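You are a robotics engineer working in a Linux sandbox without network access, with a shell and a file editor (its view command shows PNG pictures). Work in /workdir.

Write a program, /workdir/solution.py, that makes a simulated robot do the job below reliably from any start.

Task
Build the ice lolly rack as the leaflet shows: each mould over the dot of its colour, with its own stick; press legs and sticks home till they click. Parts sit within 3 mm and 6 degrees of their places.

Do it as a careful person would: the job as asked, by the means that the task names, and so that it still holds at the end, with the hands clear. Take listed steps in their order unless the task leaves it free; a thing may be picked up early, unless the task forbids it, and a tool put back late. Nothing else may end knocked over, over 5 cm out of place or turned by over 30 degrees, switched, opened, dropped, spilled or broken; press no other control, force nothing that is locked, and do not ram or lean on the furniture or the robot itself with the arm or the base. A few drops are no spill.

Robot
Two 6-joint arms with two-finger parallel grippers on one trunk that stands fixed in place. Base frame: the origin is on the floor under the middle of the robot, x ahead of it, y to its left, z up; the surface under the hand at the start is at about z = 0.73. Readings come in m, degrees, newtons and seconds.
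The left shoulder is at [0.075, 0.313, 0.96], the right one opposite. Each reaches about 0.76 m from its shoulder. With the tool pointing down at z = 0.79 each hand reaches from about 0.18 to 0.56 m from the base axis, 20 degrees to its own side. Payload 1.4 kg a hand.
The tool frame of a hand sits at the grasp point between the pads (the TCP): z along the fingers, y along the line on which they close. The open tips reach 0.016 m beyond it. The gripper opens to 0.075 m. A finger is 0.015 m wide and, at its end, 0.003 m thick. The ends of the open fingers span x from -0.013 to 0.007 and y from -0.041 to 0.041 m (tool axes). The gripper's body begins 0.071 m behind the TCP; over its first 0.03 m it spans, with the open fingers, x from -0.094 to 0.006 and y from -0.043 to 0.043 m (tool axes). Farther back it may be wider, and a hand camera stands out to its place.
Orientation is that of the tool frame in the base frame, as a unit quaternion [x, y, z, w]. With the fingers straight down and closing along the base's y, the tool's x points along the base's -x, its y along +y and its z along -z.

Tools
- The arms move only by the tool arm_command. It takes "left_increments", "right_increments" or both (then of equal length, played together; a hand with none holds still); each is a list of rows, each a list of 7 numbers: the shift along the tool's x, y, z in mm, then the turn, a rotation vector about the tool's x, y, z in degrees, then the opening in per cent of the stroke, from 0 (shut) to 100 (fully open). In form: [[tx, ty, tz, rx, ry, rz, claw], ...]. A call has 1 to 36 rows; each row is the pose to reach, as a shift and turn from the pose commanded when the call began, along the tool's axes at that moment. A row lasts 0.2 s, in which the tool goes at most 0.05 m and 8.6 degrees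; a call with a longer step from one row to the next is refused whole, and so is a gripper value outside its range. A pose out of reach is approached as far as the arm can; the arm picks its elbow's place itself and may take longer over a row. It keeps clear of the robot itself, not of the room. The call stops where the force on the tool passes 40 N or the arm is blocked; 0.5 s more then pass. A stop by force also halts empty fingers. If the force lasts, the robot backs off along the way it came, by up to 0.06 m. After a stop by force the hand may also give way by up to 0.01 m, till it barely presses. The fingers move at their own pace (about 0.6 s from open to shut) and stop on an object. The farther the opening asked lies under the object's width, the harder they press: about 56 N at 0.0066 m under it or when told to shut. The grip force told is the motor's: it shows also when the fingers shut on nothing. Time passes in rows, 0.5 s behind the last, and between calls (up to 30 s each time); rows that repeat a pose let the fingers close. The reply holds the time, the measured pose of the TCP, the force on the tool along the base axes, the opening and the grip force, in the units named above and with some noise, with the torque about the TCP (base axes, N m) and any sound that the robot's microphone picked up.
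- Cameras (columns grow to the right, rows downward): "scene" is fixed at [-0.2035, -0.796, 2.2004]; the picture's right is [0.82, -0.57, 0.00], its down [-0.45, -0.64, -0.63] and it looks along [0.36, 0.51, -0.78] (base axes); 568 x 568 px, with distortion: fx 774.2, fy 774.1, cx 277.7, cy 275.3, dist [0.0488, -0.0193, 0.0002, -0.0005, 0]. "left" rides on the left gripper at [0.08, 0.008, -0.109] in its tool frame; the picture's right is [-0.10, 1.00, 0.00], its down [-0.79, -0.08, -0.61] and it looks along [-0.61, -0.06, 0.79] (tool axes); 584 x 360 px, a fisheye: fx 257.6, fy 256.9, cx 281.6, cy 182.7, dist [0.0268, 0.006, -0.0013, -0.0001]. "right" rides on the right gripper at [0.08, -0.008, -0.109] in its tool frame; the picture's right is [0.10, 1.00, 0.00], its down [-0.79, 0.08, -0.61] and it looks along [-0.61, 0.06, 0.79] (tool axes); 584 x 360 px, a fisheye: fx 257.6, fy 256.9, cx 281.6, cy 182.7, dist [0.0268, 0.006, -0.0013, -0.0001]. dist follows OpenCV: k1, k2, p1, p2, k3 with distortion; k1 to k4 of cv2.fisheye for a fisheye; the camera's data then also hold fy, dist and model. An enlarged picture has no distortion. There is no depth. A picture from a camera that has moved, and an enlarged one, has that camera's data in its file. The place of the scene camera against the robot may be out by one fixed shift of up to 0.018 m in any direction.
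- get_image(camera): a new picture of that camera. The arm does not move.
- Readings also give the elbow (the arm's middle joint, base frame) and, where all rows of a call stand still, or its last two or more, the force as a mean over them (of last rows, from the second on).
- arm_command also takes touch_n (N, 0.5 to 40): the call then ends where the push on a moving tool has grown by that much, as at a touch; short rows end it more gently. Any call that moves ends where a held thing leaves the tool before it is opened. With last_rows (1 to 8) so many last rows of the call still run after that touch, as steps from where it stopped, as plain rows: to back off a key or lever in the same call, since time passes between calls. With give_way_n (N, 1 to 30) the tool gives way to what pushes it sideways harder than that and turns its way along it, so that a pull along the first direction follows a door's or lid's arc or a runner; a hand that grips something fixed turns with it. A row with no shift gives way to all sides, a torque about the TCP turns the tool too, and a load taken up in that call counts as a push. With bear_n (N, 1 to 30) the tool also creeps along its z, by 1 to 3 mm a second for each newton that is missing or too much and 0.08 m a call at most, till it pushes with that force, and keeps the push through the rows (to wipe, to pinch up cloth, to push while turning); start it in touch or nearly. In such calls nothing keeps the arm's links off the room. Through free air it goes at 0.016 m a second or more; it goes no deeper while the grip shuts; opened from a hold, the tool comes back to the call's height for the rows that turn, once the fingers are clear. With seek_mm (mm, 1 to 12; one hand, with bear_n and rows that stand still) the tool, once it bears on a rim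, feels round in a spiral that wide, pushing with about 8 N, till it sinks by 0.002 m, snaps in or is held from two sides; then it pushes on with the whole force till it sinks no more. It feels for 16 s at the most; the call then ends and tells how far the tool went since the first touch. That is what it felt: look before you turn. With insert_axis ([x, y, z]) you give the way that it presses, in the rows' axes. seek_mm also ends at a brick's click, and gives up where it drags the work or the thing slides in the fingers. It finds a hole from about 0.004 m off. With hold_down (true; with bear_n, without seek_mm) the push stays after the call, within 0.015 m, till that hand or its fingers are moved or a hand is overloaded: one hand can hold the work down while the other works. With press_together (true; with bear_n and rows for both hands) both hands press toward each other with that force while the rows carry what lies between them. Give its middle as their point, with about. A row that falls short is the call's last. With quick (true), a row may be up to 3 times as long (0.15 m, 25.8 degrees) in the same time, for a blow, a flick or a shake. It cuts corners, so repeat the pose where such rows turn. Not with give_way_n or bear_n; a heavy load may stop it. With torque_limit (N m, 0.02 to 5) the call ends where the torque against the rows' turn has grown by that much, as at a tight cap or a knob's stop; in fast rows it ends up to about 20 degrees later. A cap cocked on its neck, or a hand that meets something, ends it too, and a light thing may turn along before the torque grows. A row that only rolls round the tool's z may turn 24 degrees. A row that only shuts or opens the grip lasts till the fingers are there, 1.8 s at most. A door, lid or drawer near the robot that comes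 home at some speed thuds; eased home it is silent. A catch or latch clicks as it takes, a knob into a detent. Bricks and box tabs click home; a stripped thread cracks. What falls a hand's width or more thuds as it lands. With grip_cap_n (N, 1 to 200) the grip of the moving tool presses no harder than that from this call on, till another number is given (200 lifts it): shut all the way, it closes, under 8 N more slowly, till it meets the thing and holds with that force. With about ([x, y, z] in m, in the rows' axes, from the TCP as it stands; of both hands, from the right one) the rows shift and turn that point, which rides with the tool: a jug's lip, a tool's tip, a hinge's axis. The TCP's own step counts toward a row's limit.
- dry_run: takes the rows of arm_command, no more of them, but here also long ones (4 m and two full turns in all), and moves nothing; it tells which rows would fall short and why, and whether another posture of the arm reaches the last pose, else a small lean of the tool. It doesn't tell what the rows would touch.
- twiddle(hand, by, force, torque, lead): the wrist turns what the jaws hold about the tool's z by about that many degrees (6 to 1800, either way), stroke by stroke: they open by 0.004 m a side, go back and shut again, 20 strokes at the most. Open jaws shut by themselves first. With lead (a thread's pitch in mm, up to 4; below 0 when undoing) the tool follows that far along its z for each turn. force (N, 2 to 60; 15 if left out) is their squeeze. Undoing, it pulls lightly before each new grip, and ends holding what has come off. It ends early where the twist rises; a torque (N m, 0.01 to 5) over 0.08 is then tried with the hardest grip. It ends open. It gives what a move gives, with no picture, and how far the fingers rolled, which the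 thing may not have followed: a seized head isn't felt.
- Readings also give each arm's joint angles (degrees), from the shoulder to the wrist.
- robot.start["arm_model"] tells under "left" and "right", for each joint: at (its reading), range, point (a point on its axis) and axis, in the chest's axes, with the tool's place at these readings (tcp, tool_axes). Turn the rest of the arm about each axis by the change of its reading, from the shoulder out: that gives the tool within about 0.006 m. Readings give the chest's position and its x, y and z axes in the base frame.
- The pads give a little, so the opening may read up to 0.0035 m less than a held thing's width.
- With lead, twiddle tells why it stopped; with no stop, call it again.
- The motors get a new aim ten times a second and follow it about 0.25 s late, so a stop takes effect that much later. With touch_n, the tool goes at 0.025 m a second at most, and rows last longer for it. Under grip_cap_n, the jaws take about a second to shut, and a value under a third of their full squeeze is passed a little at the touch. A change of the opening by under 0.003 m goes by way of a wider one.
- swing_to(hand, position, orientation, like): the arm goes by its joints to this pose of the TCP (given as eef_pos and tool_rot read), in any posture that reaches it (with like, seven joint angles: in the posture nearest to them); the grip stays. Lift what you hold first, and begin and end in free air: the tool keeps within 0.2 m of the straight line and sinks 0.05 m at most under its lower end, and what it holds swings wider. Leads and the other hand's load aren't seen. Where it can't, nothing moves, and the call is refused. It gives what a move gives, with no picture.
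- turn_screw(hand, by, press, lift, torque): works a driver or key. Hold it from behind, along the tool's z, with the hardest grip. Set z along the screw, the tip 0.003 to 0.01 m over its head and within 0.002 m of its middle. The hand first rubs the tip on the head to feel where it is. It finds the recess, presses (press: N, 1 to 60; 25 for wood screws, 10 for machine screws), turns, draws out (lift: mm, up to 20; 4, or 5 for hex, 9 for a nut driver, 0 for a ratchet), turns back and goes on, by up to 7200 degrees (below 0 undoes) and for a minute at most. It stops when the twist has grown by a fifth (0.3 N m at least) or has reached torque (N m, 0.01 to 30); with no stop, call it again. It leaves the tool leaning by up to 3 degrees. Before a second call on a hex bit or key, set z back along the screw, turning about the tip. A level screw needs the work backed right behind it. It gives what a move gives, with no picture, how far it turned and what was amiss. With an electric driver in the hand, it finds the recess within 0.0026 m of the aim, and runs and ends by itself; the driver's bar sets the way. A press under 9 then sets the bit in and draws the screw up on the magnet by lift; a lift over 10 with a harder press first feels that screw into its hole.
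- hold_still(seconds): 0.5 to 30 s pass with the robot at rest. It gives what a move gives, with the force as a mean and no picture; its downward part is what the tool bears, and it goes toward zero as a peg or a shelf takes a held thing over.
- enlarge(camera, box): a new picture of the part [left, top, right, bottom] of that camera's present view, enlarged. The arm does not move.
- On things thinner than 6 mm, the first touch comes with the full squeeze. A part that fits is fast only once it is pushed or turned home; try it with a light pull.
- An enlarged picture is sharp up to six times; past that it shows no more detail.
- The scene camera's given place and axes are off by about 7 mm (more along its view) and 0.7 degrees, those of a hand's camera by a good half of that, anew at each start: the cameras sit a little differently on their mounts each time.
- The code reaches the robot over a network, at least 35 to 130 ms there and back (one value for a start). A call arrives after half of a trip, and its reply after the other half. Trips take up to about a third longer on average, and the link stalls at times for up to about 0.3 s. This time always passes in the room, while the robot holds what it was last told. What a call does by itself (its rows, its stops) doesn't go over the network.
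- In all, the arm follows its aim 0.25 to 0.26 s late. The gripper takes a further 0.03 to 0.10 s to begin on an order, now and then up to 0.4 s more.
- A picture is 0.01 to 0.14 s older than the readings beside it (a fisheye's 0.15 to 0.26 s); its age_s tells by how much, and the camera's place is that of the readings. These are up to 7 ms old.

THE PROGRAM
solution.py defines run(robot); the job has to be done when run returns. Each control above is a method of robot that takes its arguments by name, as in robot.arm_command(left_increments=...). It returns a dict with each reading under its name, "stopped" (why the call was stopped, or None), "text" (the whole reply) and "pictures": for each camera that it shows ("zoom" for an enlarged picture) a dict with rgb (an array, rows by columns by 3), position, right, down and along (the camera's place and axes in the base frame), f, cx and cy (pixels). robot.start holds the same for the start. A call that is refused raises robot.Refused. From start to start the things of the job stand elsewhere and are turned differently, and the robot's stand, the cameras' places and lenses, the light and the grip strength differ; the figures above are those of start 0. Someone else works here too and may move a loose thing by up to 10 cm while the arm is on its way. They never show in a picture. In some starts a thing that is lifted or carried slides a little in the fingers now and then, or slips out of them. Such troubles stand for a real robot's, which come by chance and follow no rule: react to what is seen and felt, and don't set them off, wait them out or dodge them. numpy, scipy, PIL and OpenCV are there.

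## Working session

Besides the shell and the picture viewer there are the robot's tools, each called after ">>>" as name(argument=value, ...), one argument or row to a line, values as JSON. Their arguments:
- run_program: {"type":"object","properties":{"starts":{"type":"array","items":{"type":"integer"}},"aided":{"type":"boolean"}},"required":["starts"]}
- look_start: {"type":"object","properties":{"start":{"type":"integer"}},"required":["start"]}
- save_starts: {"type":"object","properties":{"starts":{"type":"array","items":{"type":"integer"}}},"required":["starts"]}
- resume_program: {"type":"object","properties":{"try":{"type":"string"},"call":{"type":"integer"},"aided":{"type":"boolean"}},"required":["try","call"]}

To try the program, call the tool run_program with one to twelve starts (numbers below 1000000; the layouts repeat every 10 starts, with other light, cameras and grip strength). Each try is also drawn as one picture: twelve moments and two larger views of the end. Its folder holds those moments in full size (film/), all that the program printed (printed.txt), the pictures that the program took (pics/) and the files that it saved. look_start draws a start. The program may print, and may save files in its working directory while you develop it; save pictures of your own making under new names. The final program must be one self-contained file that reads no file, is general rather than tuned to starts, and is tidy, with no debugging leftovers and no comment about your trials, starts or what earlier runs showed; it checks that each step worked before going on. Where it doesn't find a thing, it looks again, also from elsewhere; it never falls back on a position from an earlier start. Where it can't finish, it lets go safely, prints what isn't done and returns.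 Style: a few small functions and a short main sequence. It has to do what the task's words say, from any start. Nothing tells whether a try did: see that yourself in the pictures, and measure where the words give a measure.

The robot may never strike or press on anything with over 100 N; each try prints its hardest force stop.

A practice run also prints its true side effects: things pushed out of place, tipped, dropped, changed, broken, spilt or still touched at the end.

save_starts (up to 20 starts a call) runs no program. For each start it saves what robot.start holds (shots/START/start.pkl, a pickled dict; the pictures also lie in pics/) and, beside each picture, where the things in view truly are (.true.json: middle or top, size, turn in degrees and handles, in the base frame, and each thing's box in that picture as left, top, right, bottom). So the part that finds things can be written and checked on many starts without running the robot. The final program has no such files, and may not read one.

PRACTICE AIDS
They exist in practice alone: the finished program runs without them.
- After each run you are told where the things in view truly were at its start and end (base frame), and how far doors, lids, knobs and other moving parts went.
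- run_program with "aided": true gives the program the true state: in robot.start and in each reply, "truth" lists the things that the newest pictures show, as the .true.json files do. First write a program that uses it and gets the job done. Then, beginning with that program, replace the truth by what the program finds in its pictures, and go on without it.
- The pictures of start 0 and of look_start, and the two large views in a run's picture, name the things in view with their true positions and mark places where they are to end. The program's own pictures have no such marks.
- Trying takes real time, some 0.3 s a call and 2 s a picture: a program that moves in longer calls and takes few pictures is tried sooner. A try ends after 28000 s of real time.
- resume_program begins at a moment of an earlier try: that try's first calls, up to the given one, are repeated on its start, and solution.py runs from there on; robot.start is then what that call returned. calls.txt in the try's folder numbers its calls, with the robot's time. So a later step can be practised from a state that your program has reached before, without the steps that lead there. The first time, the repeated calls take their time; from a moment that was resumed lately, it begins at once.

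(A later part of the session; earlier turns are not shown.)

View /workdir/v/m1.png

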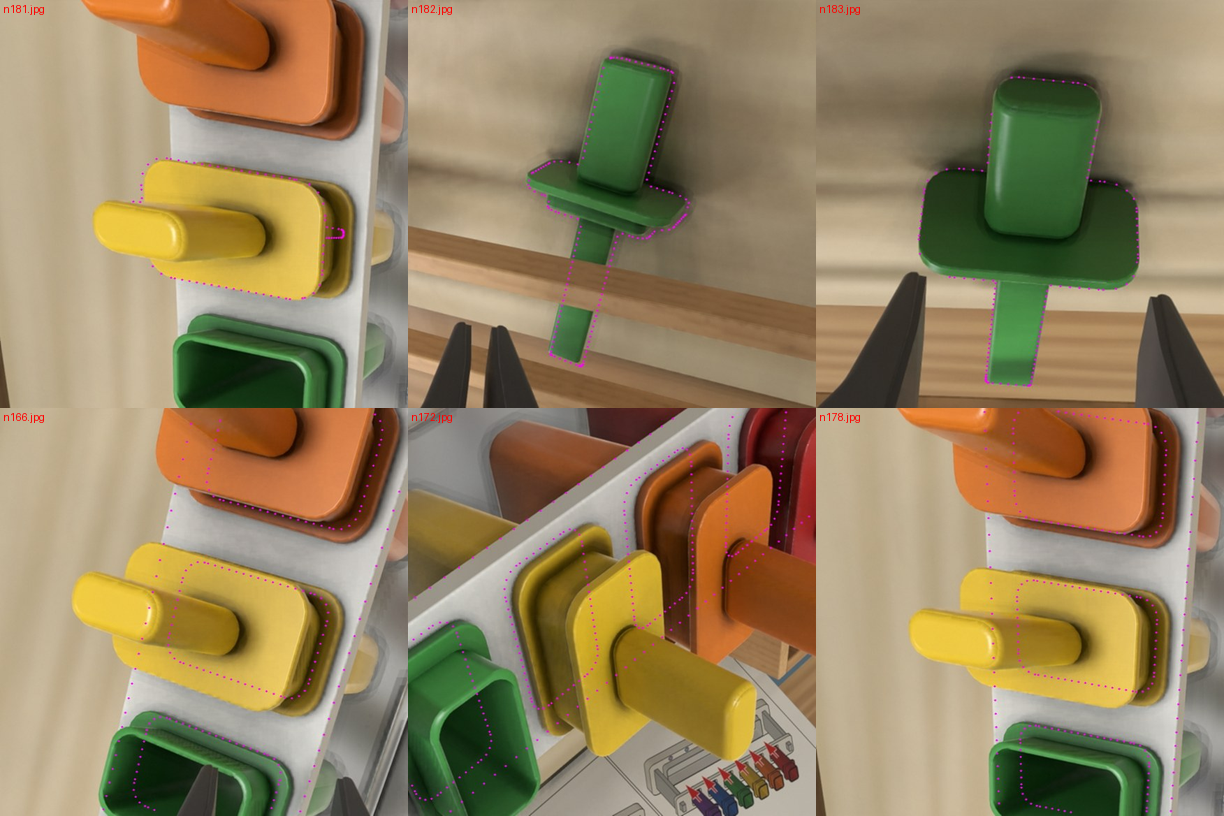

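```bash
cd /workdir; ls; wc -l src/*; cat build.sh; cat exp/b70.py exp/devlog.py
```

```text
__pycache__
build.sh
dev.py
dev2.py
edit.py
ev.sh
exp
fake.py
lg.sh
lib.py
mont.py
old
pics
rp.py
runs
shots
solution.py
src
start0
t1.py
t10.py
t11.py
t12.py
t13.py
t14.py
t15.py
t16.py
t17.py
t18.py
t19.py
t2.py
t20.py
t21.py
t22.py
t23.py
t24.py
t25.py
t26.py
t27.py
t28.py
t29.py
t3.py
t30.py
t31.py
t32.py
t33.py
t34.py
t35.py
t36.py
t37.py
t38.py
t39.py
t4.py
t40.py
t41.py
t42.py
t43.py
t44.py
t45.py
t46.py
t47.py
t48.py
t49.py
t5.py
t50.py
t6.py
t7.py
t8.py
t9.py
v
   174 src/a_geom.py
    95 src/b_view.py
   158 src/c_shape.py
    78 src/d_model.py
   159 src/e_fit.py
   281 src/f_arm.py
   117 src/g_room.py
   148 src/h_find.py
   175 src/i_plan.py
    55 src/j_parts.py
   250 src/k_moves.py
   232 src/l_place.py
   115 src/m_main.py
  2037 total
#!/bin/bash
# usage: build.sh files...  -> solution.py
cd /workdir; cat src/[a-y]_*.py > lib.py; cat lib.py "$@" > solution.py; python3 -m py_compile solution.py
BUDGET[0]=85*60


import pickle, time, traceback, os, json
np.set_printoptions(precision=2,suppress=True,linewidth=170)
BUDGET=[9e9]; _N=[0]; _ROOM=[None]; LOG=open('log.txt','w')
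def note(*a,view=None,draw=()):
    f=lambda x: '%.4g'%x if isinstance(x,float) else str(x)
    tag=''
    if view is not None:
        from PIL import Image
        im=view.rgb.copy()
        for T,s in [d for d in draw if d[0] is not None]:
            for p in outline(view,s,T)[1]: cv2.circle(im,tuple(np.rint(p*16).astype(int)),14,(255,0,255),-1,cv2.LINE_AA,4)
        _N[0]+=1; tag='[%03d]'%_N[0]; Image.fromarray(im).save('n%03d.jpg'%_N[0],quality=88)
    r=_ROOM[0]; print('#%d t%.0f r%.0f c%.0f'%(r.robot.n,r.reply['t'],time.time()-r.robot.t0,time.process_time()) if r else '',*map(f,a),tag,file=LOG,flush=True)
class Logged:
    def __init__(self, robot):
        self._r=robot; self.start=robot.start; self.Refused=robot.Refused; self.n=0; self.t0=time.time(); self.f=open('replies.txt','w'); self.tf=open('truth.jsonl','w')
    def __getattr__(self,name):
        def f(**k):
            if time.time()-self.t0>BUDGET[0]: raise TimeoutError('budget')
            r=getattr(self._r,name)(**k); self.n+=1
            if name in('get_image','enlarge') and r.get('truth'): print(json.dumps([self.n,r['truth']],default=str),file=self.tf,flush=True)
            if 'heard' in r['text']: note('   HEARD',[l for l in r['text'].splitlines() if l.startswith('heard')])
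            short={a:(b if not a.endswith('increments') else (len(b),b[-1])) for a,b in k.items()}
            print('##',self.n,name,short,'\n',r['text'] if name not in('get_image','enlarge') else '',file=self.f,flush=True)
            return r
        return f
def show(tag,arm):
    r=arm.room.reply
    note('  ',tag,(offset(arm)*1e3).round(1),'h%.1f'%(height(arm)*1e3),turn_of(inv(arm.load.goal)@arm.tool@arm.in_hand).round(1),r[arm.hand+'_force'],'m%d'%arm.room.missing_clicks)
def dump(room,name):
    d=dict(robot_pose=room.robot_pose,clicks=(room.snaps,room.pops),reply={k:v for k,v in room.reply.items() if k!='pictures'},n=room.robot.n,
      arms=[dict({k:v for k,v in a.__dict__.items() if k not in('room','load')},load=room.parts.index(a.load) if a.load else None) for a in room.arms],
      parts=[{k:v for k,v in p.__dict__.items() if k not in('kind','shape','onto')} for p in room.parts])
    for a in d['arms']:
        v=copy.copy(a['fisheye']); v.smooth=v.depth=v.rgb=None; v.maps={}; a['fisheye']=v.__dict__
    pickle.dump(d,open('state_%04d_%s.pkl'%(room.robot.n,name.replace(' ','_')),'wb'))
def restore(robot,path):
    d=pickle.load(open(path,'rb'))
    room=Room.__new__(Room); room.robot=robot; room.reply={**d['reply']}; room.random=np.random.default_rng(0); room.snaps,room.pops=d['clicks'] if isinstance(d.get('clicks'),tuple) else (d.get('clicks',0),0); room.robot_pose=d['robot_pose']; robot.n=d['n']
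    room.fixed=GROUND+WOODWORK+PALE_THINGS; room.arms=[]; room.steps=leaflet_steps(list(COLOURS)); room.parts=sum(room.steps,[])
    if len(d['parts'])==16:
        for p,s in zip(room.parts[1:],d['parts']): p.pose,p.score=s['pose'],s['score']
    else:
        for p,s in zip(room.parts,d['parts']): p.__dict__.update(s)
    for s in d['arms']:
        a=Arm.__new__(Arm); a.__dict__.update(s); a.room=room; v=View.__new__(View); v.__dict__.update(s['fisheye']); a.fisheye=v; a.load=None if s['load'] is None else room.parts[s['load']]; room.arms.append(a); a.__dict__.setdefault('aim',tool_of(a.hand,room.reply)); a.__dict__.setdefault('in_hand',None); a.__dict__.setdefault('swivel',a.read[0])
    _ROOM[0]=room
    return room
_run=run; _init=Room.__init__
def _init2(self,robot): _init(self,robot); _ROOM[0]=self
Room.__init__=_init2
def run(robot):
    try: _run(Logged(robot))
    except Exception: traceback.print_exc(file=LOG); LOG.flush(); print('CRASH')
```

```bash
cd /workdir; cat src/l_place.py src/m_main.py
```

```text
# ---------------------------------------------------------------- putting a part in its place

CORNERS = np.array([(1, 1), (-1, -1), (1, -1), (-1, 1)])
LEVEL = X + Y
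SEATED = 0.0028


def held_at(arm, shift, turn=(0, 0, 0)):
    """The tool's pose with the load's nose shifted from its place, and the load turned about the nose."""
    nose = arm.load.kind.nose
    return arm.load.goal @ pose(nose + shift, turn) @ pose(-nose) @ inv(arm.in_hand)


def offset(arm, y=0.0):
    """How far the load's nose, or a point beside it, is from its place."""
    point = arm.load.kind.nose + y * Y
    return carry(inv(arm.load.goal) @ arm.tool @ arm.in_hand, point) - point


def height(arm):
    """How far the higher end of the load is above its place."""
    return max(offset(arm, side * arm.load.kind.span)[2] for side in (1, -1))


def push(arm, T, force, rows):
    arm.push(T, carry(arm.in_hand, arm.load.kind.nose), arm.load.goal[:3, :3] @ force, rows)


def raised(arm, level):
    """The tool's pose with the load lifted straight up till its nose is at least that far above its place."""
    return shifted(arm.tool, max(level - offset(arm)[2], 0) * Z)


def leaning(kind, corner):
    """The shift and the turn with which a part starts toward a corner of its seat."""
    return np.r_[-kind.aside * corner, 0], np.r_[kind.tilt * corner[::-1] * (-1, 1), 0]


def easy_corners(arm):
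    """The corners of the seat, those first toward which the arm tilts the load most easily."""
    kind, poses = arm.load.kind, []
    for corner in CORNERS:
        aside, turn = leaning(kind, corner)
        poses += [held_at(arm, aside + level * Z, turn) for level in (kind.entry, kind.entry + 0.008)]
    return CORNERS[np.argsort(pose_costs(arm, np.array(poses), arm.width, arm.room.things(arm.load)).reshape(4, 2).sum(1))]


def line_up(arm):
    """Hold the load over its place and measure both. Tells if the load is about where it was thought to be."""
    room, part, before = arm.room, arm.load, arm.in_hand
    q, spare = arm.solve(held_at(arm, (part.kind.entry + 0.022) * Z))
    if clearance(arm.balls(q)[None], [], arm.other.balls(), 0.04)[0] < 0.035:
        arm.other.park()
    arm.travel(q)
    views = watch(arm, 0.0012, part.surroundings)
    if not sight_seat(room, part.onto, views):
        views += islice(close_views(arm.other, part.surroundings, part.onto, 0.04, 0.4, views), 2)
        if not sight_seat(room, part.onto, views):
            find_rack(arm.other)
            raise Trouble(f"the {part.onto.name} is no longer where it was")
    arm.in_hand = inv(arm.tool) @ held_match(arm, views).pose
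    note("in hand", step_of(arm.in_hand @ inv(before)))
    if held_costs(arm)[0] > 13:
        raise Trouble(f"the {part.name} has slid in the fingers")
    return length(part.shape.points(arm.in_hand) - part.shape.points(before)).max() < 0.015


def lower_in(arm):
    """Let the load's thin end down into its seat. Tells if nothing was in the way."""
    kind = arm.load.kind
    above = held_at(arm, (kind.entry + 0.007) * Z)
    arm.trace([raised(arm, kind.entry + 0.007), above], 0.006)
    arm.settle(above, 0.0012)
    arm.trace([held_at(arm, (kind.entry - 0.014) * Z)], 0.004)
    show("entered", arm)
    if height(arm) > kind.entry - 0.005:
        return False
    arm.trace([held_at(arm, kind.lead * Z)], 0.007)
    show("lowered", arm)
    return height(arm) < kind.lead + 0.012


def feel_in(arm, corner, tap):
    """Set the tilted load down beside its place, draw it across till it sinks, and right it. Tells if it is in."""
    kind = arm.load.kind
    aside, turn = leaning(kind, corner)
    over = held_at(arm, aside + tap + (kind.entry + 0.005) * Z, turn)
    arm.trace([raised(arm, kind.entry + 0.005), over], 0.006)
    arm.settle(over, 0.0006)
    show("over", arm)
    arm.trace([shifted(over, -0.008 * Z)], 0.0025)
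    show("low", arm)
    across = [share * aside for share in (1, 0, -0.6, -1.2, -1.8)]
    along = [y * Y for y in (0.0025, 0.005, 0, -0.0025, -0.005) if kind.span]
    for aim in tap + np.array(across + along):
        for _ in range(3):
            now, before = offset(arm), height(arm)
            push(arm, held_at(arm, aim + (now[2] - 0.0015) * Z, turn), 250 * (aim - now) * LEVEL - 2.2 * Z, 3)
            show("feel %s" % (aim * 1e3)[:2], arm)
            if not 0.6 * kind.entry < height(arm) < before - 0.001:
                break
        if height(arm) < 0.6 * kind.entry:
            break
    push(arm, held_at(arm, offset(arm) - 0.0015 * Z), -2.2 * Z, 6)
    show("upright", arm)
    return height(arm) < 0.6 * kind.entry


def press_home(arm, force, most):
    """Push the load straight down, the harder the more it sticks, till it is down or has clicked there."""
    room, part = arm.room, arm.load
    while force < most and length(offset(arm) * LEVEL) < 0.008 and height(arm) > (-0.005 if part.kind.clicks else 0.0025):
        before, snaps, clicked = height(arm), room.snaps, part.clicked
        push(arm, held_at(arm, max(offset(arm)[2] - 0.007, -0.001) * Z), -force * Z, 4)
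        show("press %g" % force, arm)
        part.clicked |= part.kind.clicks and room.snaps > snaps and height(arm) < 0.003
        if clicked or part.clicked and room.missing_clicks <= 0:
            break
        force += 1.6 * (before - height(arm) < 0.003)


def put_in(arm):
    """Bring the load into its place and let go of it there."""
    room, part, kind = arm.room, arm.load, arm.load.kind
    arm.in_hand, part.clicked = arm.in_hand @ HALF_TURNS[held_costs(arm).argmin()], False
    for attempt in range(4):
        if not line_up(arm):
            continue
        dump(room, "above " + part.name)
        if kind.lead:
            part.done = lower_in(arm)
            if part.done and kind.clicks:
                press_home(arm, 1, 13)
        else:
            missing, corner = room.missing_clicks, easy_corners(arm)[attempt % 2]
            part.done = any(feel_in(arm, corner, tap * Y) or kind.clicks and room.missing_clicks < missing for tap in (0, 0.0012, -0.0012))
            part.clicked = kind.clicks and room.missing_clicks <= missing
            if part.done and not part.clicked:
                press_home(arm, 3, 10 if kind.clicks else 7)
                part.done = part.clicked or height(arm) < kind.drop + 0.003
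        if kind.clicks or not kind.lead:
            push(arm, arm.tool, -1.0 * Z, 5)
            show("relaxed", arm)
        if part.done:
            return let_go(arm)
        arm.trace([raised(arm, kind.entry + 0.02)], 0.006)
    raise Trouble(f"the {part.name} does not go into its place")


# ---------------------------------------------------------------- checking and pressing what is in the rack

def placed_match(room, part, views):
    """The best match for a part in its place, or on the way into it."""
    starts = [shifted(part.goal, level * Z) for level in np.arange(0, part.kind.entry / 2 + 0.007, 0.006)]
    return best_fit(part.shape, part.look, starts, views, [3] * 6, room.things(part), (0.005,), 0.72)


def rise(part, T):
    """How far a part at the pose T stands out of its seat; infinite if it is not in the seat at all."""
    moves = part.shape.points(T) - min((part.shape.points(part.goal @ turn) for turn in HALF_TURNS),
                                       key=lambda points: length(points - part.shape.points(T)).max())
    inside = length(moves * LEVEL).max() < 0.012 and np.abs(moves[:, 2]).max() < part.kind.entry - 0.003
    return np.abs(moves[:, 2].mean()) + 0.3 * np.ptp(moves[:, 2]) if inside else np.inf


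def seen_rise(room, part, views):
    """How far the pictures show the part to stand out of its seat."""
    sight_seat(room, part.onto.onto if part.shape is STICK else part.onto, views)
    match = placed_match(room, part, views)
    for view in views: note("sits", part.name, match.score, step_of(inv(part.goal) @ match.pose), 1e3 * rise(part, match.pose), view=view, draw=[(match.pose, part.shape)])
    return rise(part, match.pose) if match.score > 0.4 else np.inf


def placed_views(room, part, count):
    """Pictures from close by of a part's place."""
    points = np.vstack([part.shape.points(part.goal), part.surroundings])
    return list(islice(close_views(nearer_arm(room, part.goal[:3, 3]), points, part), count))


def press_on(room, part, pushes):
    """Press on the top of a part in the rack with the fingertips, with pairs of forces (sideways, down), till it clicks."""
    top = part.shape.corners[:, 2].max() * Z + (0.019 * X if part.shape is MOULD else 0)
    seen, snaps = placed_match(room, part, placed_views(room, part, 2)), room.snaps
    spot, goal = carry(seen.pose if seen.score > 0.5 else part.goal, top), carry(part.goal, top)
    arm, T = touch(room, spot)
    for side, down in pushes:
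        for _ in range(5):
            tip = carry(arm.tool, FINGERTIP)
            if room.snaps > snaps and (part.shape is LEG or room.missing_clicks <= 0) or length((tip - spot) * LEVEL) > 0.012:
                break
            arm.push(shifted(T, (goal - spot) * LEVEL + (max(tip[2] - 0.004, goal[2]) - spot[2]) * Z), FINGERTIP, side * Y - down * Z, 4)
            note("  press on", part.name, side, down, (carry(arm.tool, FINGERTIP) - goal) * 1e3, room.missing_clicks)
            if carry(arm.tool, FINGERTIP)[2] > tip[2] - 0.003:
                break
    part.clicked |= room.snaps > snaps
    lift_off(arm)


def secure(room):
    """Press on the legs, which may have popped out, and on the sticks, till no click is missing."""
    legs, sticks = ([part for part in room.parts if part.done and part.shape is shape] for shape in (LEG, STICK))
    light, hard = [(0, 3), (0, 6)], [(0, 4), (0, 8), (1.5, 6), (-1.5, 6)]
    unsure = [(part, STICK_PUSHES) for part in sticks if not part.clicked]
    rounds = [[(leg, light) for leg in legs], unsure, [(leg, hard) for leg in legs],
              [(leg, hard) for leg in legs], [(part, STICK_PUSHES) for part in sticks], 2 * [(leg, hard) for leg in legs]]
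    for part, pushes in chain(*rounds):
        if room.missing_clicks > 0:
            with going_on(room):
                press_on(room, part, pushes)


STICK_PUSHES = [(0, 4), (0, 7), (0, 10), (0, 13)]


def confirm(room, part):
    """See that a part sits in its place; press it down if it stands out."""
    points = widened(np.vstack([part.shape.points(part.goal), part.surroundings]), 0.015)
    out = seen_rise(room, part, [arm.look(points) for arm in room.arms if arm.sees(points)])
    for attempt in range(3):
        if out < SEATED:
            break
        if attempt == 1 and out < np.inf:
            press_on(room, part, STICK_PUSHES if part.shape is STICK else [(0, 2), (0, 5)])
        elif attempt == 1:
            find_rack(nearer_arm(room, part.goal[:3, 3]))
        out = seen_rise(room, part, placed_views(room, part, 3))
    part.seen_home = out < SEATED
    if not part.seen_home:
        part.done = (part.shape is STICK and out < np.inf) or any(other.done and other.onto is part for other in room.parts)
        raise Trouble(f"the {part.name} does not sit in its place")


# ---------------------------------------------------------------- the job

def take_stock(room):
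    """Calibrate the arms, read the dots and find the parts. Returns the steps of the leaflet."""
    find_base(room)
    views = []
    for arm in room.arms:
        calibrate_arm(arm)
        views += survey(arm)
    steps = leaflet_steps(dot_colours(views))
    room.fixed, room.parts = GROUND + WOODWORK + PALE_THINGS, sum(steps, [])
    find_parts(room, views)
    note([(part.name, round(float(part.score), 2)) for part in room.parts])
    dump(room, "surveyed")
    return steps


def bring(room, part):
    """Take a part from wherever it is to its place, and see that it sits there."""
    arm = next((arm for arm in room.arms if arm.load is part), None)
    if arm is None:
        locate(room, part)
        part.done = rise(part, part.pose) < (np.inf if part.shape is STICK else 0.0025)
    if not part.done:
        arm = arm or fetch(room, part)
        dump(room, "held " + part.name)
        put_in(ready_hand(arm))
    part.pose = part.goal
    confirm(room, part)
    dump(room, "done " + part.name)


def get_clear(room, keep):
    """After a step that failed, bring the hands into free air, and lay down what they hold unless it is to be kept."""
    for arm in sorted(room.arms, key=lambda arm: arm.load is not None):
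        with contextlib.suppress(Trouble):
            if arm.load and (arm.load.done or arm.other.load):
                let_go(arm)
            elif arm.room_for(arm.q[None], 0.02)[0] < 0.012:
                withdraw(arm)
            if arm.load and not keep:
                put_down(arm)


@contextlib.contextmanager
def going_on(room, part=None):
    """Go on after a step that makes trouble, and count that against the part."""
    try:
        yield
    except Trouble as trouble:
        print(f"{trouble}.")
        note("TROUBLE", trouble)
        if part:
            part.failures += 1
        get_clear(room, keep=bool(part) and part.failures % 3 > 0)


def do_step(room, parts):
    """Fit the parts of one step. One that makes trouble is tried again, after the others unless it is in a hand."""
    waiting = [part for part in parts if part.onto and part.onto.done and not part.done]
    while waiting:
        part = waiting.pop(0)
        note("=====", part.name, part.failures)
        with going_on(room, part):
            bring(room, part)
        if part.failures < 12 and not part.done:
            waiting.insert(0 if any(arm.load for arm in room.arms) else len(waiting), part)


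def review(room):
    """Look the rack over, and see to each part that does not show in its place."""
    for arm in room.arms:
        mine = [part for part in room.parts if part.done and part.shape in (MOULD, STICK) and part.seat[1, 3] * SIDE[arm.hand] > 0]
        doubtful = mine
        with going_on(room):
            if mine:
                arm.other.park()
                views = list(islice(close_views(arm, np.vstack([part.shape.points(part.goal) for part in mine]), steepness=0.3), 3))
                doubtful = [part for part in mine if seen_rise(room, part, views) > SEATED]
        for part in doubtful:
            with going_on(room):
                confirm(room, part)


def build(room, steps):
    """Go through the leaflet, as far as the parts in place allow."""
    for step in steps:
        do_step(room, step)
        secure(room)
        if not (any if step[0].look in COLOURS else all)(part.done for part in step):
            break
    review(room)


def report(room):
    missing = [part.name for part in room.parts if not (part.done and part.seen_home)] if room.parts else ["all parts"]
    print("Not in place: " + ", ".join(missing) + "." if missing else "All parts are in place.")
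    if room.missing_clicks > 0:
        print(f"{room.missing_clicks} of the legs and sticks did not click home.")


def run(robot):
    room = Room(robot)
    with going_on(room):
        steps = take_stock(room)
        build(room, steps)
        if room.missing_clicks > 0 or not all(part.done for part in room.parts):
            build(room, steps)
    get_clear(room, keep=False)
    for arm in room.arms:
        with going_on(room):
            arm.park()
    report(room)
```

```bash
cd /workdir; cat src/f_arm.py src/g_room.py
```

```text
# ---------------------------------------------------------------- one arm, placed in the room by its own camera

class Trouble(Exception):
    """A step that did not work."""


class NoWay(Trouble):
    """A move that can't be planned."""


STROKE, PLAY, MOST_LAG = 0.075, 0.1, 0.09
# An arm's errors: six joint offsets, six joints' give under weight, the shoulder's pose and the camera's pose.
USUAL_ERRORS = np.r_[[0] * 6, 0, 0.045, 0.025, 0.35, 0.7, 0.7, 0, 0, 0, 0, -1, 0, [0] * 6]
ERROR_SPREAD = np.r_[1, 1, 1, 3, 3, 3, 0.01, 0.01, 0.01, 0.08, 0.12, 0.3, 30, 30, 10, 0.7, 0.7, 5, [4] * 3, [0.4] * 3]


class Arm:
    def __init__(self, room, hand):
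        self.room, self.hand = room, hand
        self.errors, self.sightings, self.white = USUAL_ERRORS, [], np.full(3, 230, np.float32)
        self.opening, self.load, self.in_hand = STROKE, None, None
        start = room.robot.start
        self.aim, self.swivel = tool_of(hand, start), joints_of(hand, start)[0]
        self.mount = inv(self.aim) @ camera_of(start["pictures"][hand])
        self.fisheye = View(start["pictures"][hand], pose())

    # ---- where the arm is

    @property
    def read(self):
        """The joint angles as the motors tell them."""
        reply = self.room.reply
        return (joints_of(self.hand, reply) + inverse(self.hand, tool_of(self.hand, reply))[0]) / 2

    @property
    def geared(self):
        """The angles read, but for the first joint, which trails its motor by the play of its gear."""
        return np.r_[self.swivel, self.read[1:]]

    def slack(self, q, errors):
        """What the joints' errors, their give and their play add to the angles."""
        torques = weight_torques(self.hand, q)
        return errors[:6] + errors[6:12] * torques + PLAY * np.tanh(torques / 0.05) * (0, 0, 0, 1, 1, 0)

    def footing(self, errors):
        """The robot's frame in the room, as this arm's shoulder has it."""
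        shoulder = pose(SHOULDER[self.hand])
        return self.room.robot_pose @ shoulder @ nudge(errors[12:18]) @ inv(shoulder)

    def camera_at(self, read, errors):
        return self.footing(errors) @ forward(self.hand, read + self.slack(read, errors)) @ self.mount @ nudge(errors[18:])

    @property
    def q(self):
        """The true joint angles, with what the gears give under the arm's weight and its push."""
        read = self.read
        return self.geared + self.slack(read, self.errors) - self.errors[6:12] * (inverse(self.hand, self.aim)[0] - read) / JOINT_GIVE

    @property
    def tool(self):
        return self.tool_at(self.q)

    @property
    def width(self):
        return self.room.reply[self.hand + "_opening"]

    def tool_at(self, q):
        return self.footing(self.errors) @ forward(self.hand, q)

    def solve(self, T):
        """The joint angles for tool poses in the room, and how many degrees they have to spare."""
        return inverse(self.hand, inv(self.footing(self.errors)) @ T, self.errors[:6])

    def calibrate(self):
        """Fit the arm's errors to all the camera poses from which it has seen the base."""
        read, seen, weight = (np.array(column) for column in zip(*self.sightings))

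        def misses(x):
            off = step_of(self.camera_at(read, USUAL_ERRORS + x * ERROR_SPREAD) @ inv(seen))
            return np.r_[(weight @ off[..., None]).ravel(), x]

        x = least_squares(misses, (self.errors - USUAL_ERRORS) / ERROR_SPREAD, loss="soft_l1", f_scale=3).x
        self.errors = USUAL_ERRORS + x * ERROR_SPREAD

    def balls(self, q=None, opening=None):
        """The arm's body as balls, for one posture or several."""
        q = self.q if q is None else q
        frames = self.footing(self.errors) @ np.array(link_frames(self.hand, q))
        fingers = finger_pair(self.width if opening is None else opening)
        return np.concatenate([carry_balls(frames[-1], fingers), carry_balls(frames[-1], np.vstack([PALM, CAMERA[self.hand]]))]
                              + [carry_balls(frames[k], balls) for k, balls in LINK_BALLS.items()], -2)

    @property
    def other(self):
        return next(arm for arm in self.room.arms if arm is not self)

    @property
    def stand(self):
        return [(self.footing(self.errors), STAND)]

    def room_for(self, q, most=0.03):
        """How far the arm and what it holds keep from everything else in these postures."""
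        balls = self.balls(q, max(self.opening, self.width))
        if self.load:
            balls = np.concatenate([balls, carry_balls(self.tool_at(q) @ self.in_hand, self.load.shape.balls)], -2)
        return clearance(balls, self.room.things(self.load) + self.stand, self.other.balls(), most)

    # ---- moves

    def command(self, aims):
        """Send the motors through poses of the tool that lie a row apart."""
        claw = 100 * np.clip(self.opening / STROKE, 0, 1)
        for k in range(0, len(aims), 18):
            rows = [[round(float(value), 3) for value in (*row, claw)] for row in step_of(inv(self.aim) @ aims[k:k + 18])]
            reply = self.room.call("arm_command", **{self.hand + "_increments": rows})
            self.aim = self.aim @ nudge(rows[-1][:6])
            way, end = inverse(self.hand, aims[k:k + 18])[0][:, 0], self.read[0]
            for angle in (*way[np.abs(way - end) > 0.5], end):
                self.swivel = np.clip(self.swivel, angle - PLAY, angle + PLAY)
            if reply["stopped"] or "out of reach" in reply["text"]:
                note("STOPPED", self.hand, reply["stopped"], self.width)
                self.take_aim()
                if self.load and self.opening == 0 and (self.width < 0.001 or "left the tool" in reply["text"]):
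                    self.lose()
                raise Trouble(f"the {self.hand} arm was stopped: {reply['stopped']}") if reply["stopped"] else NoWay(
                    f"the {self.hand} arm falls short")

    def take_aim(self):
        """Count the next moves from where the arm is, so that it keeps the lag that it has."""
        self.aim = tool_of(self.hand, self.room.reply)

    def lose(self):
        """Note that the load has fallen, and look for it under the hand next."""
        part, self.load = self.load, None
        T = self.tool @ self.in_hand
        part.pose, part.score = shifted(T, -carry(T, part.shape.middle) * Z), 0.0
        raise Trouble(f"the {part.name} has left the hand")

    def follow(self, postures):
        """Go through postures that lie a row apart."""
        aims = forward(self.hand, postures - self.slack(postures - self.slack(postures, self.errors), self.errors))
        self.command(np.vstack([line(a, b, 0.045, 8.4) for a, b in zip([self.aim, *aims], [*aims, aims[-1]])]))

    def trace(self, poses, step=0.01):
        """Move the tool straight from pose to pose."""
        corners = [self.tool, *poses]
        self.follow(self.solve(np.vstack([line(a, b, step) for a, b in zip(corners, corners[1:])]))[0])

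    def settle(self, T, within):
        """Make up for the joints' friction, so that the tool gets to a pose. Tells if nothing is in its way."""
        behind = np.zeros(3)
        for _ in range(4):
            miss = (T - self.tool)[:3, 3]
            behind += miss
            if length(behind) > 0.02:
                return False
            self.take_aim()
            if length(miss) < within:
                break
            self.trace([T])
        return True

    def thread(self, poses):
        """Move the tool from pose to pose, the more exactly the less room it has. Tells if nothing was in its way."""
        for T in poses:
            self.trace([T], 0.008)
            if not self.settle(T, max(0.5 * self.room_for(self.solve(T[None])[0])[0], 0.0012)):
                return False
        return True

    def push(self, T, point, force, rows):
        """Aim so far beyond the pose T that, held up there, a point of the tool's frame pushes with a force."""
        q, aim = self.solve(T)[0], inverse(self.hand, self.aim)[0]
        beyond = (JOINT_GIVE + self.errors[6:12]) * push_torques(self.hand, q, point, force @ self.footing(self.errors)[:3, :3])
        beyond /= max(gap(self.tool_at(q + beyond), T)[0] / MOST_LAG, 1)
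        self.follow(np.linspace(aim + self.slack(aim, self.errors), q + beyond, rows + 1)[1:])

    def set_opening(self, opening):
        self.opening = min(opening, STROKE)
        with contextlib.suppress(NoWay):
            self.command(np.array([self.aim] * 3))

    def sweep(self, a, b):
        """Postures, a row apart, along the straight way of the joints."""
        way = np.linspace(a, b, int(np.abs(b - a).max()) + 2)
        far, angle = gap(*(forward(self.hand, part) for part in (way[:-1], way[1:])))
        rows = np.r_[0, np.cumsum(np.maximum(far / 0.028, angle / 7).clip(0.1))]
        share = np.interp(np.linspace(0, rows[-1], int(rows[-1]) + 2), rows, np.linspace(0, 1, len(way)))
        return a + share[1:, None] * (b - a)

    def route(self, goal, margin):
        """Postures that lead to the goal without touching anything, by two turning points at the most."""
        start = self.q
        ends = np.array([start, goal])
        end_room, end_place = self.room_for(ends, margin), self.tool_at(ends)[:, :3, 3]
        end_spare = self.solve(self.tool_at(ends))[1].min()

        def clear(a, b):
            way = np.linspace(a, b, 2 * len(self.sweep(a, b)) + 1)
            poses = self.tool_at(way)
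            least = np.minimum((end_room - 0.003 + 0.15 * cdist(poses[:, :3, 3], end_place)).min(1), margin)
            return all(self.solve(poses)[1] > min(end_spare - 0.5, 2)) and all(self.room_for(way, margin) >= least)

        if clear(start, goal):
            return [goal]
        random = self.room.random
        points = np.linspace(start, goal, 600) + random.normal(size=(600, 6)) * random.uniform(5, 45, (600, 1))
        points = points[self.solve(self.tool_at(points))[1] > 5]
        points = points[(self.room_for(points, margin) >= margin) & (points > JOINT_MIN + 8).all(1)
                        & (points < JOINT_MAX - 8).all(1) & (points[:, 2] > 30)]
        firsts, lasts = [], []
        for point in points[np.argsort(cdist(points, ends).sum(1))][:120]:
            first, last = clear(start, point), clear(point, goal)
            if first and last:
                return [point, goal]
            firsts, lasts = firsts + [point] * first, lasts + [point] * last
        for first, last in sorted(((a, b) for a in firsts for b in lasts), key=lambda ab: length(ab[0] - ab[1]))[:80]:
            if clear(first, last):
                return [first, last, goal]
        raise NoWay(f"the {self.hand} arm finds no free way")

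    def travel(self, goal, margin=0.02):
        """Go through free air to a posture, and back again over a stretch on which something holds the arm."""
        corners = [self.q] + self.route(goal, margin)
        way = np.vstack([corners[0]] + [self.sweep(a, b) for a, b in zip(corners, corners[1:])])
        for k in range(0, len(way) - 1, 17):
            stretch = way[k:k + 18]
            self.follow(stretch[1:])
            if gap(self.tool, self.tool_at(stretch[-1]))[0] > 0.018:
                self.follow(stretch[::-1])
                self.take_aim()
                raise Trouble(f"something holds the {self.hand} arm back")
        self.take_aim()

    def park(self):
        goal = np.array([55 * SIDE[self.hand], -20, 100, 80, 0, 0.0])
        if np.abs(self.q - goal).max() > 10:
            self.travel(goal)

    # ---- looking

    def look(self, points=None):
        """A picture by the hand's camera: all of it, or enlarged round some points."""
        self.room.call("hold_still", seconds=0.5)
        if points is None:
            picture = self.room.call("get_image", camera=self.hand)["pictures"][self.hand]
        else:
            pixels, size = self.fisheye.lens(carry(inv(self.camera_at(self.geared, self.errors)), points)), self.fisheye.size
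            low, high = pixels.min(0).clip(0, size - 60), pixels.max(0)
            frame = [int(value) for value in (*low, *high.clip(low + 60, size))]
            picture = self.room.call("enlarge", camera=self.hand, box=frame)["pictures"]["zoom"]
        return self.view_of(picture)

    def sees(self, points):
        """Whether most of the points lie in the camera's field."""
        pixels = self.fisheye.lens(carry(inv(self.camera_at(self.geared, self.errors)), points))
        return ((pixels > 0) & (pixels < self.fisheye.size)).all(1).mean() > 0.6

    def view_of(self, picture):
        return View(picture, self.camera_at(self.geared, self.errors), np.vstack([self.balls(), self.other.balls()]), self.white)

    def lookouts(self, middle, distances, margin, steepness, stray=0.0):
        """Free postures with the camera aimed at a point past the fingers, and the camera's places.

        stray is how far to the sides of the picture the point may be.
        """
        random, turns = self.room.random, np.tile(ANY_TURNS, (3, 1, 1))
        sight = unit(CLEAR_SIGHT + stray * random.uniform(-1, 1, (len(turns), 3)) * (0.3, 1, 0))
        sight = (turns[:, :3, :3] @ sight[..., None])[..., 0]
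        turns, sight = (column[sight[:, 2] < -steepness] for column in (turns, sight))
        eyes = middle - sight * random.uniform(*distances, (len(turns), 1))
        q, spare = self.solve(shifted(turns, eyes - turns[:, :3, :3] @ self.mount[:3, 3]))
        keep = random.permutation(np.flatnonzero(spare > 6))[:600]
        keep = keep[self.room_for(q[keep], margin) >= margin] if len(keep) else keep
        return q[keep], eyes[keep]


ANY_TURNS = np.array([pose(turn=R) for R in Rotation.random(9000, 1).as_matrix()])
CLEAR_SIGHT = unit(np.array([-0.28, 0, 1]))


# ---------------------------------------------------------------- the workplace

class Room:
    """The robot, its arms and the parts, all in the frame that the rack's base has at the start."""

    def __init__(self, robot):
        self.robot, self.reply, self.random = robot, robot.start, np.random.default_rng(0)
        self.robot_pose, self.fixed, self.parts, self.snaps, self.pops = pose(), [], [], 0, 0
        self.arms = [Arm(self, hand) for hand in SIDE]

    def call(self, name, **arguments):
        try:
            reply = getattr(self.robot, name)(**arguments)
        except self.robot.Refused as refusal:
            raise Trouble(f"{name} was refused: {refusal}") from refusal
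        self.reply = {**self.reply, **reply}
        heard = " ".join(line for line in reply["text"].splitlines() if line.startswith("heard"))
        self.snaps, self.pops = self.snaps + heard.count("snap"), self.pops + heard.count("pop")
        return self.reply

    @property
    def missing_clicks(self):
        """How many of the parts in place have not clicked, or have popped out again."""
        return sum(part.done and part.kind.clicks for part in self.parts) - self.snaps + self.pops

    def things(self, *but):
        """Everything that stands in the room or is held, as (pose, shape)."""
        for arm in self.arms:
            if arm.load:
                arm.load.pose = arm.tool @ arm.in_hand
        return self.fixed + [(part.pose, part.shape) for part in self.parts if part.pose is not None and part not in but]

    def move_rack(self, change):
        """Shift the base and all that sits on it, keeping it level."""
        base = change @ self.parts[0].pose
        for part in self.parts:
            if part.done:
                part.pose = pose(base[:3, 3], (0, 0, turn_of(base)[2])) @ part.seat


def base_in(view, low, high, degrees):
    """The pose of the base in a picture, how much of its outline shows there, and how sure the pose is."""
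    starts = guesses(BASE, "white", [view], spin(2, np.arange(-degrees, degrees + 1, 3)), low, high, 8)
    starts = [T @ pose((0, y, 0)) for y in (0, 0.03, -0.03) for T in starts]
    return best_fit(BASE, "white", starts, [view], [25, 25, 25, 6, 6, 6], reaches=(0.008, 0.016))


def find_base(room):
    """Put the room's frame on the base, looking from several places if need be."""
    room.fixed = [(pose(), Shape([box((0, 1000), (-1000, 1000), (600, 860))]))]
    for x, y in ((0.33, 0.0), (0.3, 0.15), (0.38, 0.07)):
        for arm in room.arms:
            with contextlib.suppress(Trouble):
                arm.other.park()
                arm.travel(arm.solve(pose((x, y * SIDE[arm.hand], 1.02)) @ spin(1, -20) @ POINTING_DOWN)[0])
                T, score, *_ = base_in(arm.look(), (0.25, -0.3, 0.75), (0.65, 0.3, 0.75), 45)
                note("find base", score)
                if score > 0.7:
                    room.robot_pose = inv(pose((*T[:2, 3], 0.758), (0, 0, turn_of(T)[2])))
                    room.fixed = GROUND + WOODWORK + PALE_THINGS + UNSEEN_PARTS
                    return
    raise Trouble("the rack's base is not to be seen")


def sight_base(arm, wider):
    """Look at the base from where the hand is, and add that to the arm's calibration."""
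    view = arm.look(BASE.corners + wider * np.sign(BASE.corners))
    match = best_fit(BASE, "white", [pose()], [view], [25, 25, 25, 6, 6, 6], reaches=(0.008, 0.016))
    if match.score < 0.9:
        match = better(match, base_in(view, (-0.06, -0.06, -0.009), (0.06, 0.06, -0.009), 12))
    note("sight", arm.hand, match.score, step_of(match.pose))
    if match.score > 0.75:
        doubt = match.doubt + np.diag([0, 0, 0.2, 0.05, 0.05, 0.05]) ** 2
        arm.sightings.append((arm.geared, inv(match.pose) @ view.T, np.linalg.cholesky(inv(doubt)).T))
        arm.calibrate()
        arm.white = np.median(sample(view.smooth, view.pixels(carry(match.pose, ring((75, 255), 8, 0)[0]))[None])[0], 0)


def calibrate_arm(arm, count=11):
    """Look at the base from postures that differ as much as can be."""
    arm.other.park()
    tried = []
    while len(arm.sightings) < count:
        known = len(arm.sightings) > 2
        q, _ = arm.lookouts(np.zeros(3), (0.24, 0.36), 0.06 if known else 0.09, 0.6 if known else 0.9)
        if not len(q) or len(tried) > 2 * count:
            raise Trouble(f"the {arm.hand} camera does not get enough good pictures of the base")
        tried.append(q[cdist(q, tried).min(1).argmax() if known else length(q - arm.q).argmin() if not tried
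                       else np.abs(cdist(q, tried).min(1) - 50).argmin()])
        with contextlib.suppress(Trouble):
            arm.travel(tried[-1], 0.06)
            sight_base(arm, 0.015 if known else 0.04)


def survey(arm):
    """Pictures from above of the arm's half of the table."""
    arm.other.park()
    arm.set_opening(0.004)
    views = []
    for k, y in enumerate((0.03, 0.22, 0.4) if arm.hand == "left" else (-0.05, -0.23, -0.41, -0.59)):
        for x in (-0.11, 0.05, 0.2)[::(-1) ** k]:
            middle = np.array([x, y, BOARD_Z / 1000])
            q, eyes = arm.lookouts(middle, (0.28, 0.34), 0.04, 0.45)
            if len(q):
                with contextlib.suppress(Trouble):
                    arm.travel(q[np.argmin(length(q - arm.q) / 600 + length(unit(eyes - middle) - Z))], 0.04)
                    views.append(arm.look())
    return views


def dot_colours(views):
    """The colours of the dots on the base, from its +y end on."""
    dots = np.array([[[(DOT_X + dx, y + dy, 0) for dx in (-2, 0, 2) for dy in (-2, 0, 2)] for y in HOLE_Y]]) / 1000
    votes = np.array([evidence(colour, showing(views, np.zeros(3), 0.45), dots)[0].mean(1) for colour in COLOURS])
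    return [list(COLOURS)[k] for k in linear_sum_assignment(-votes.T)[1]]
```

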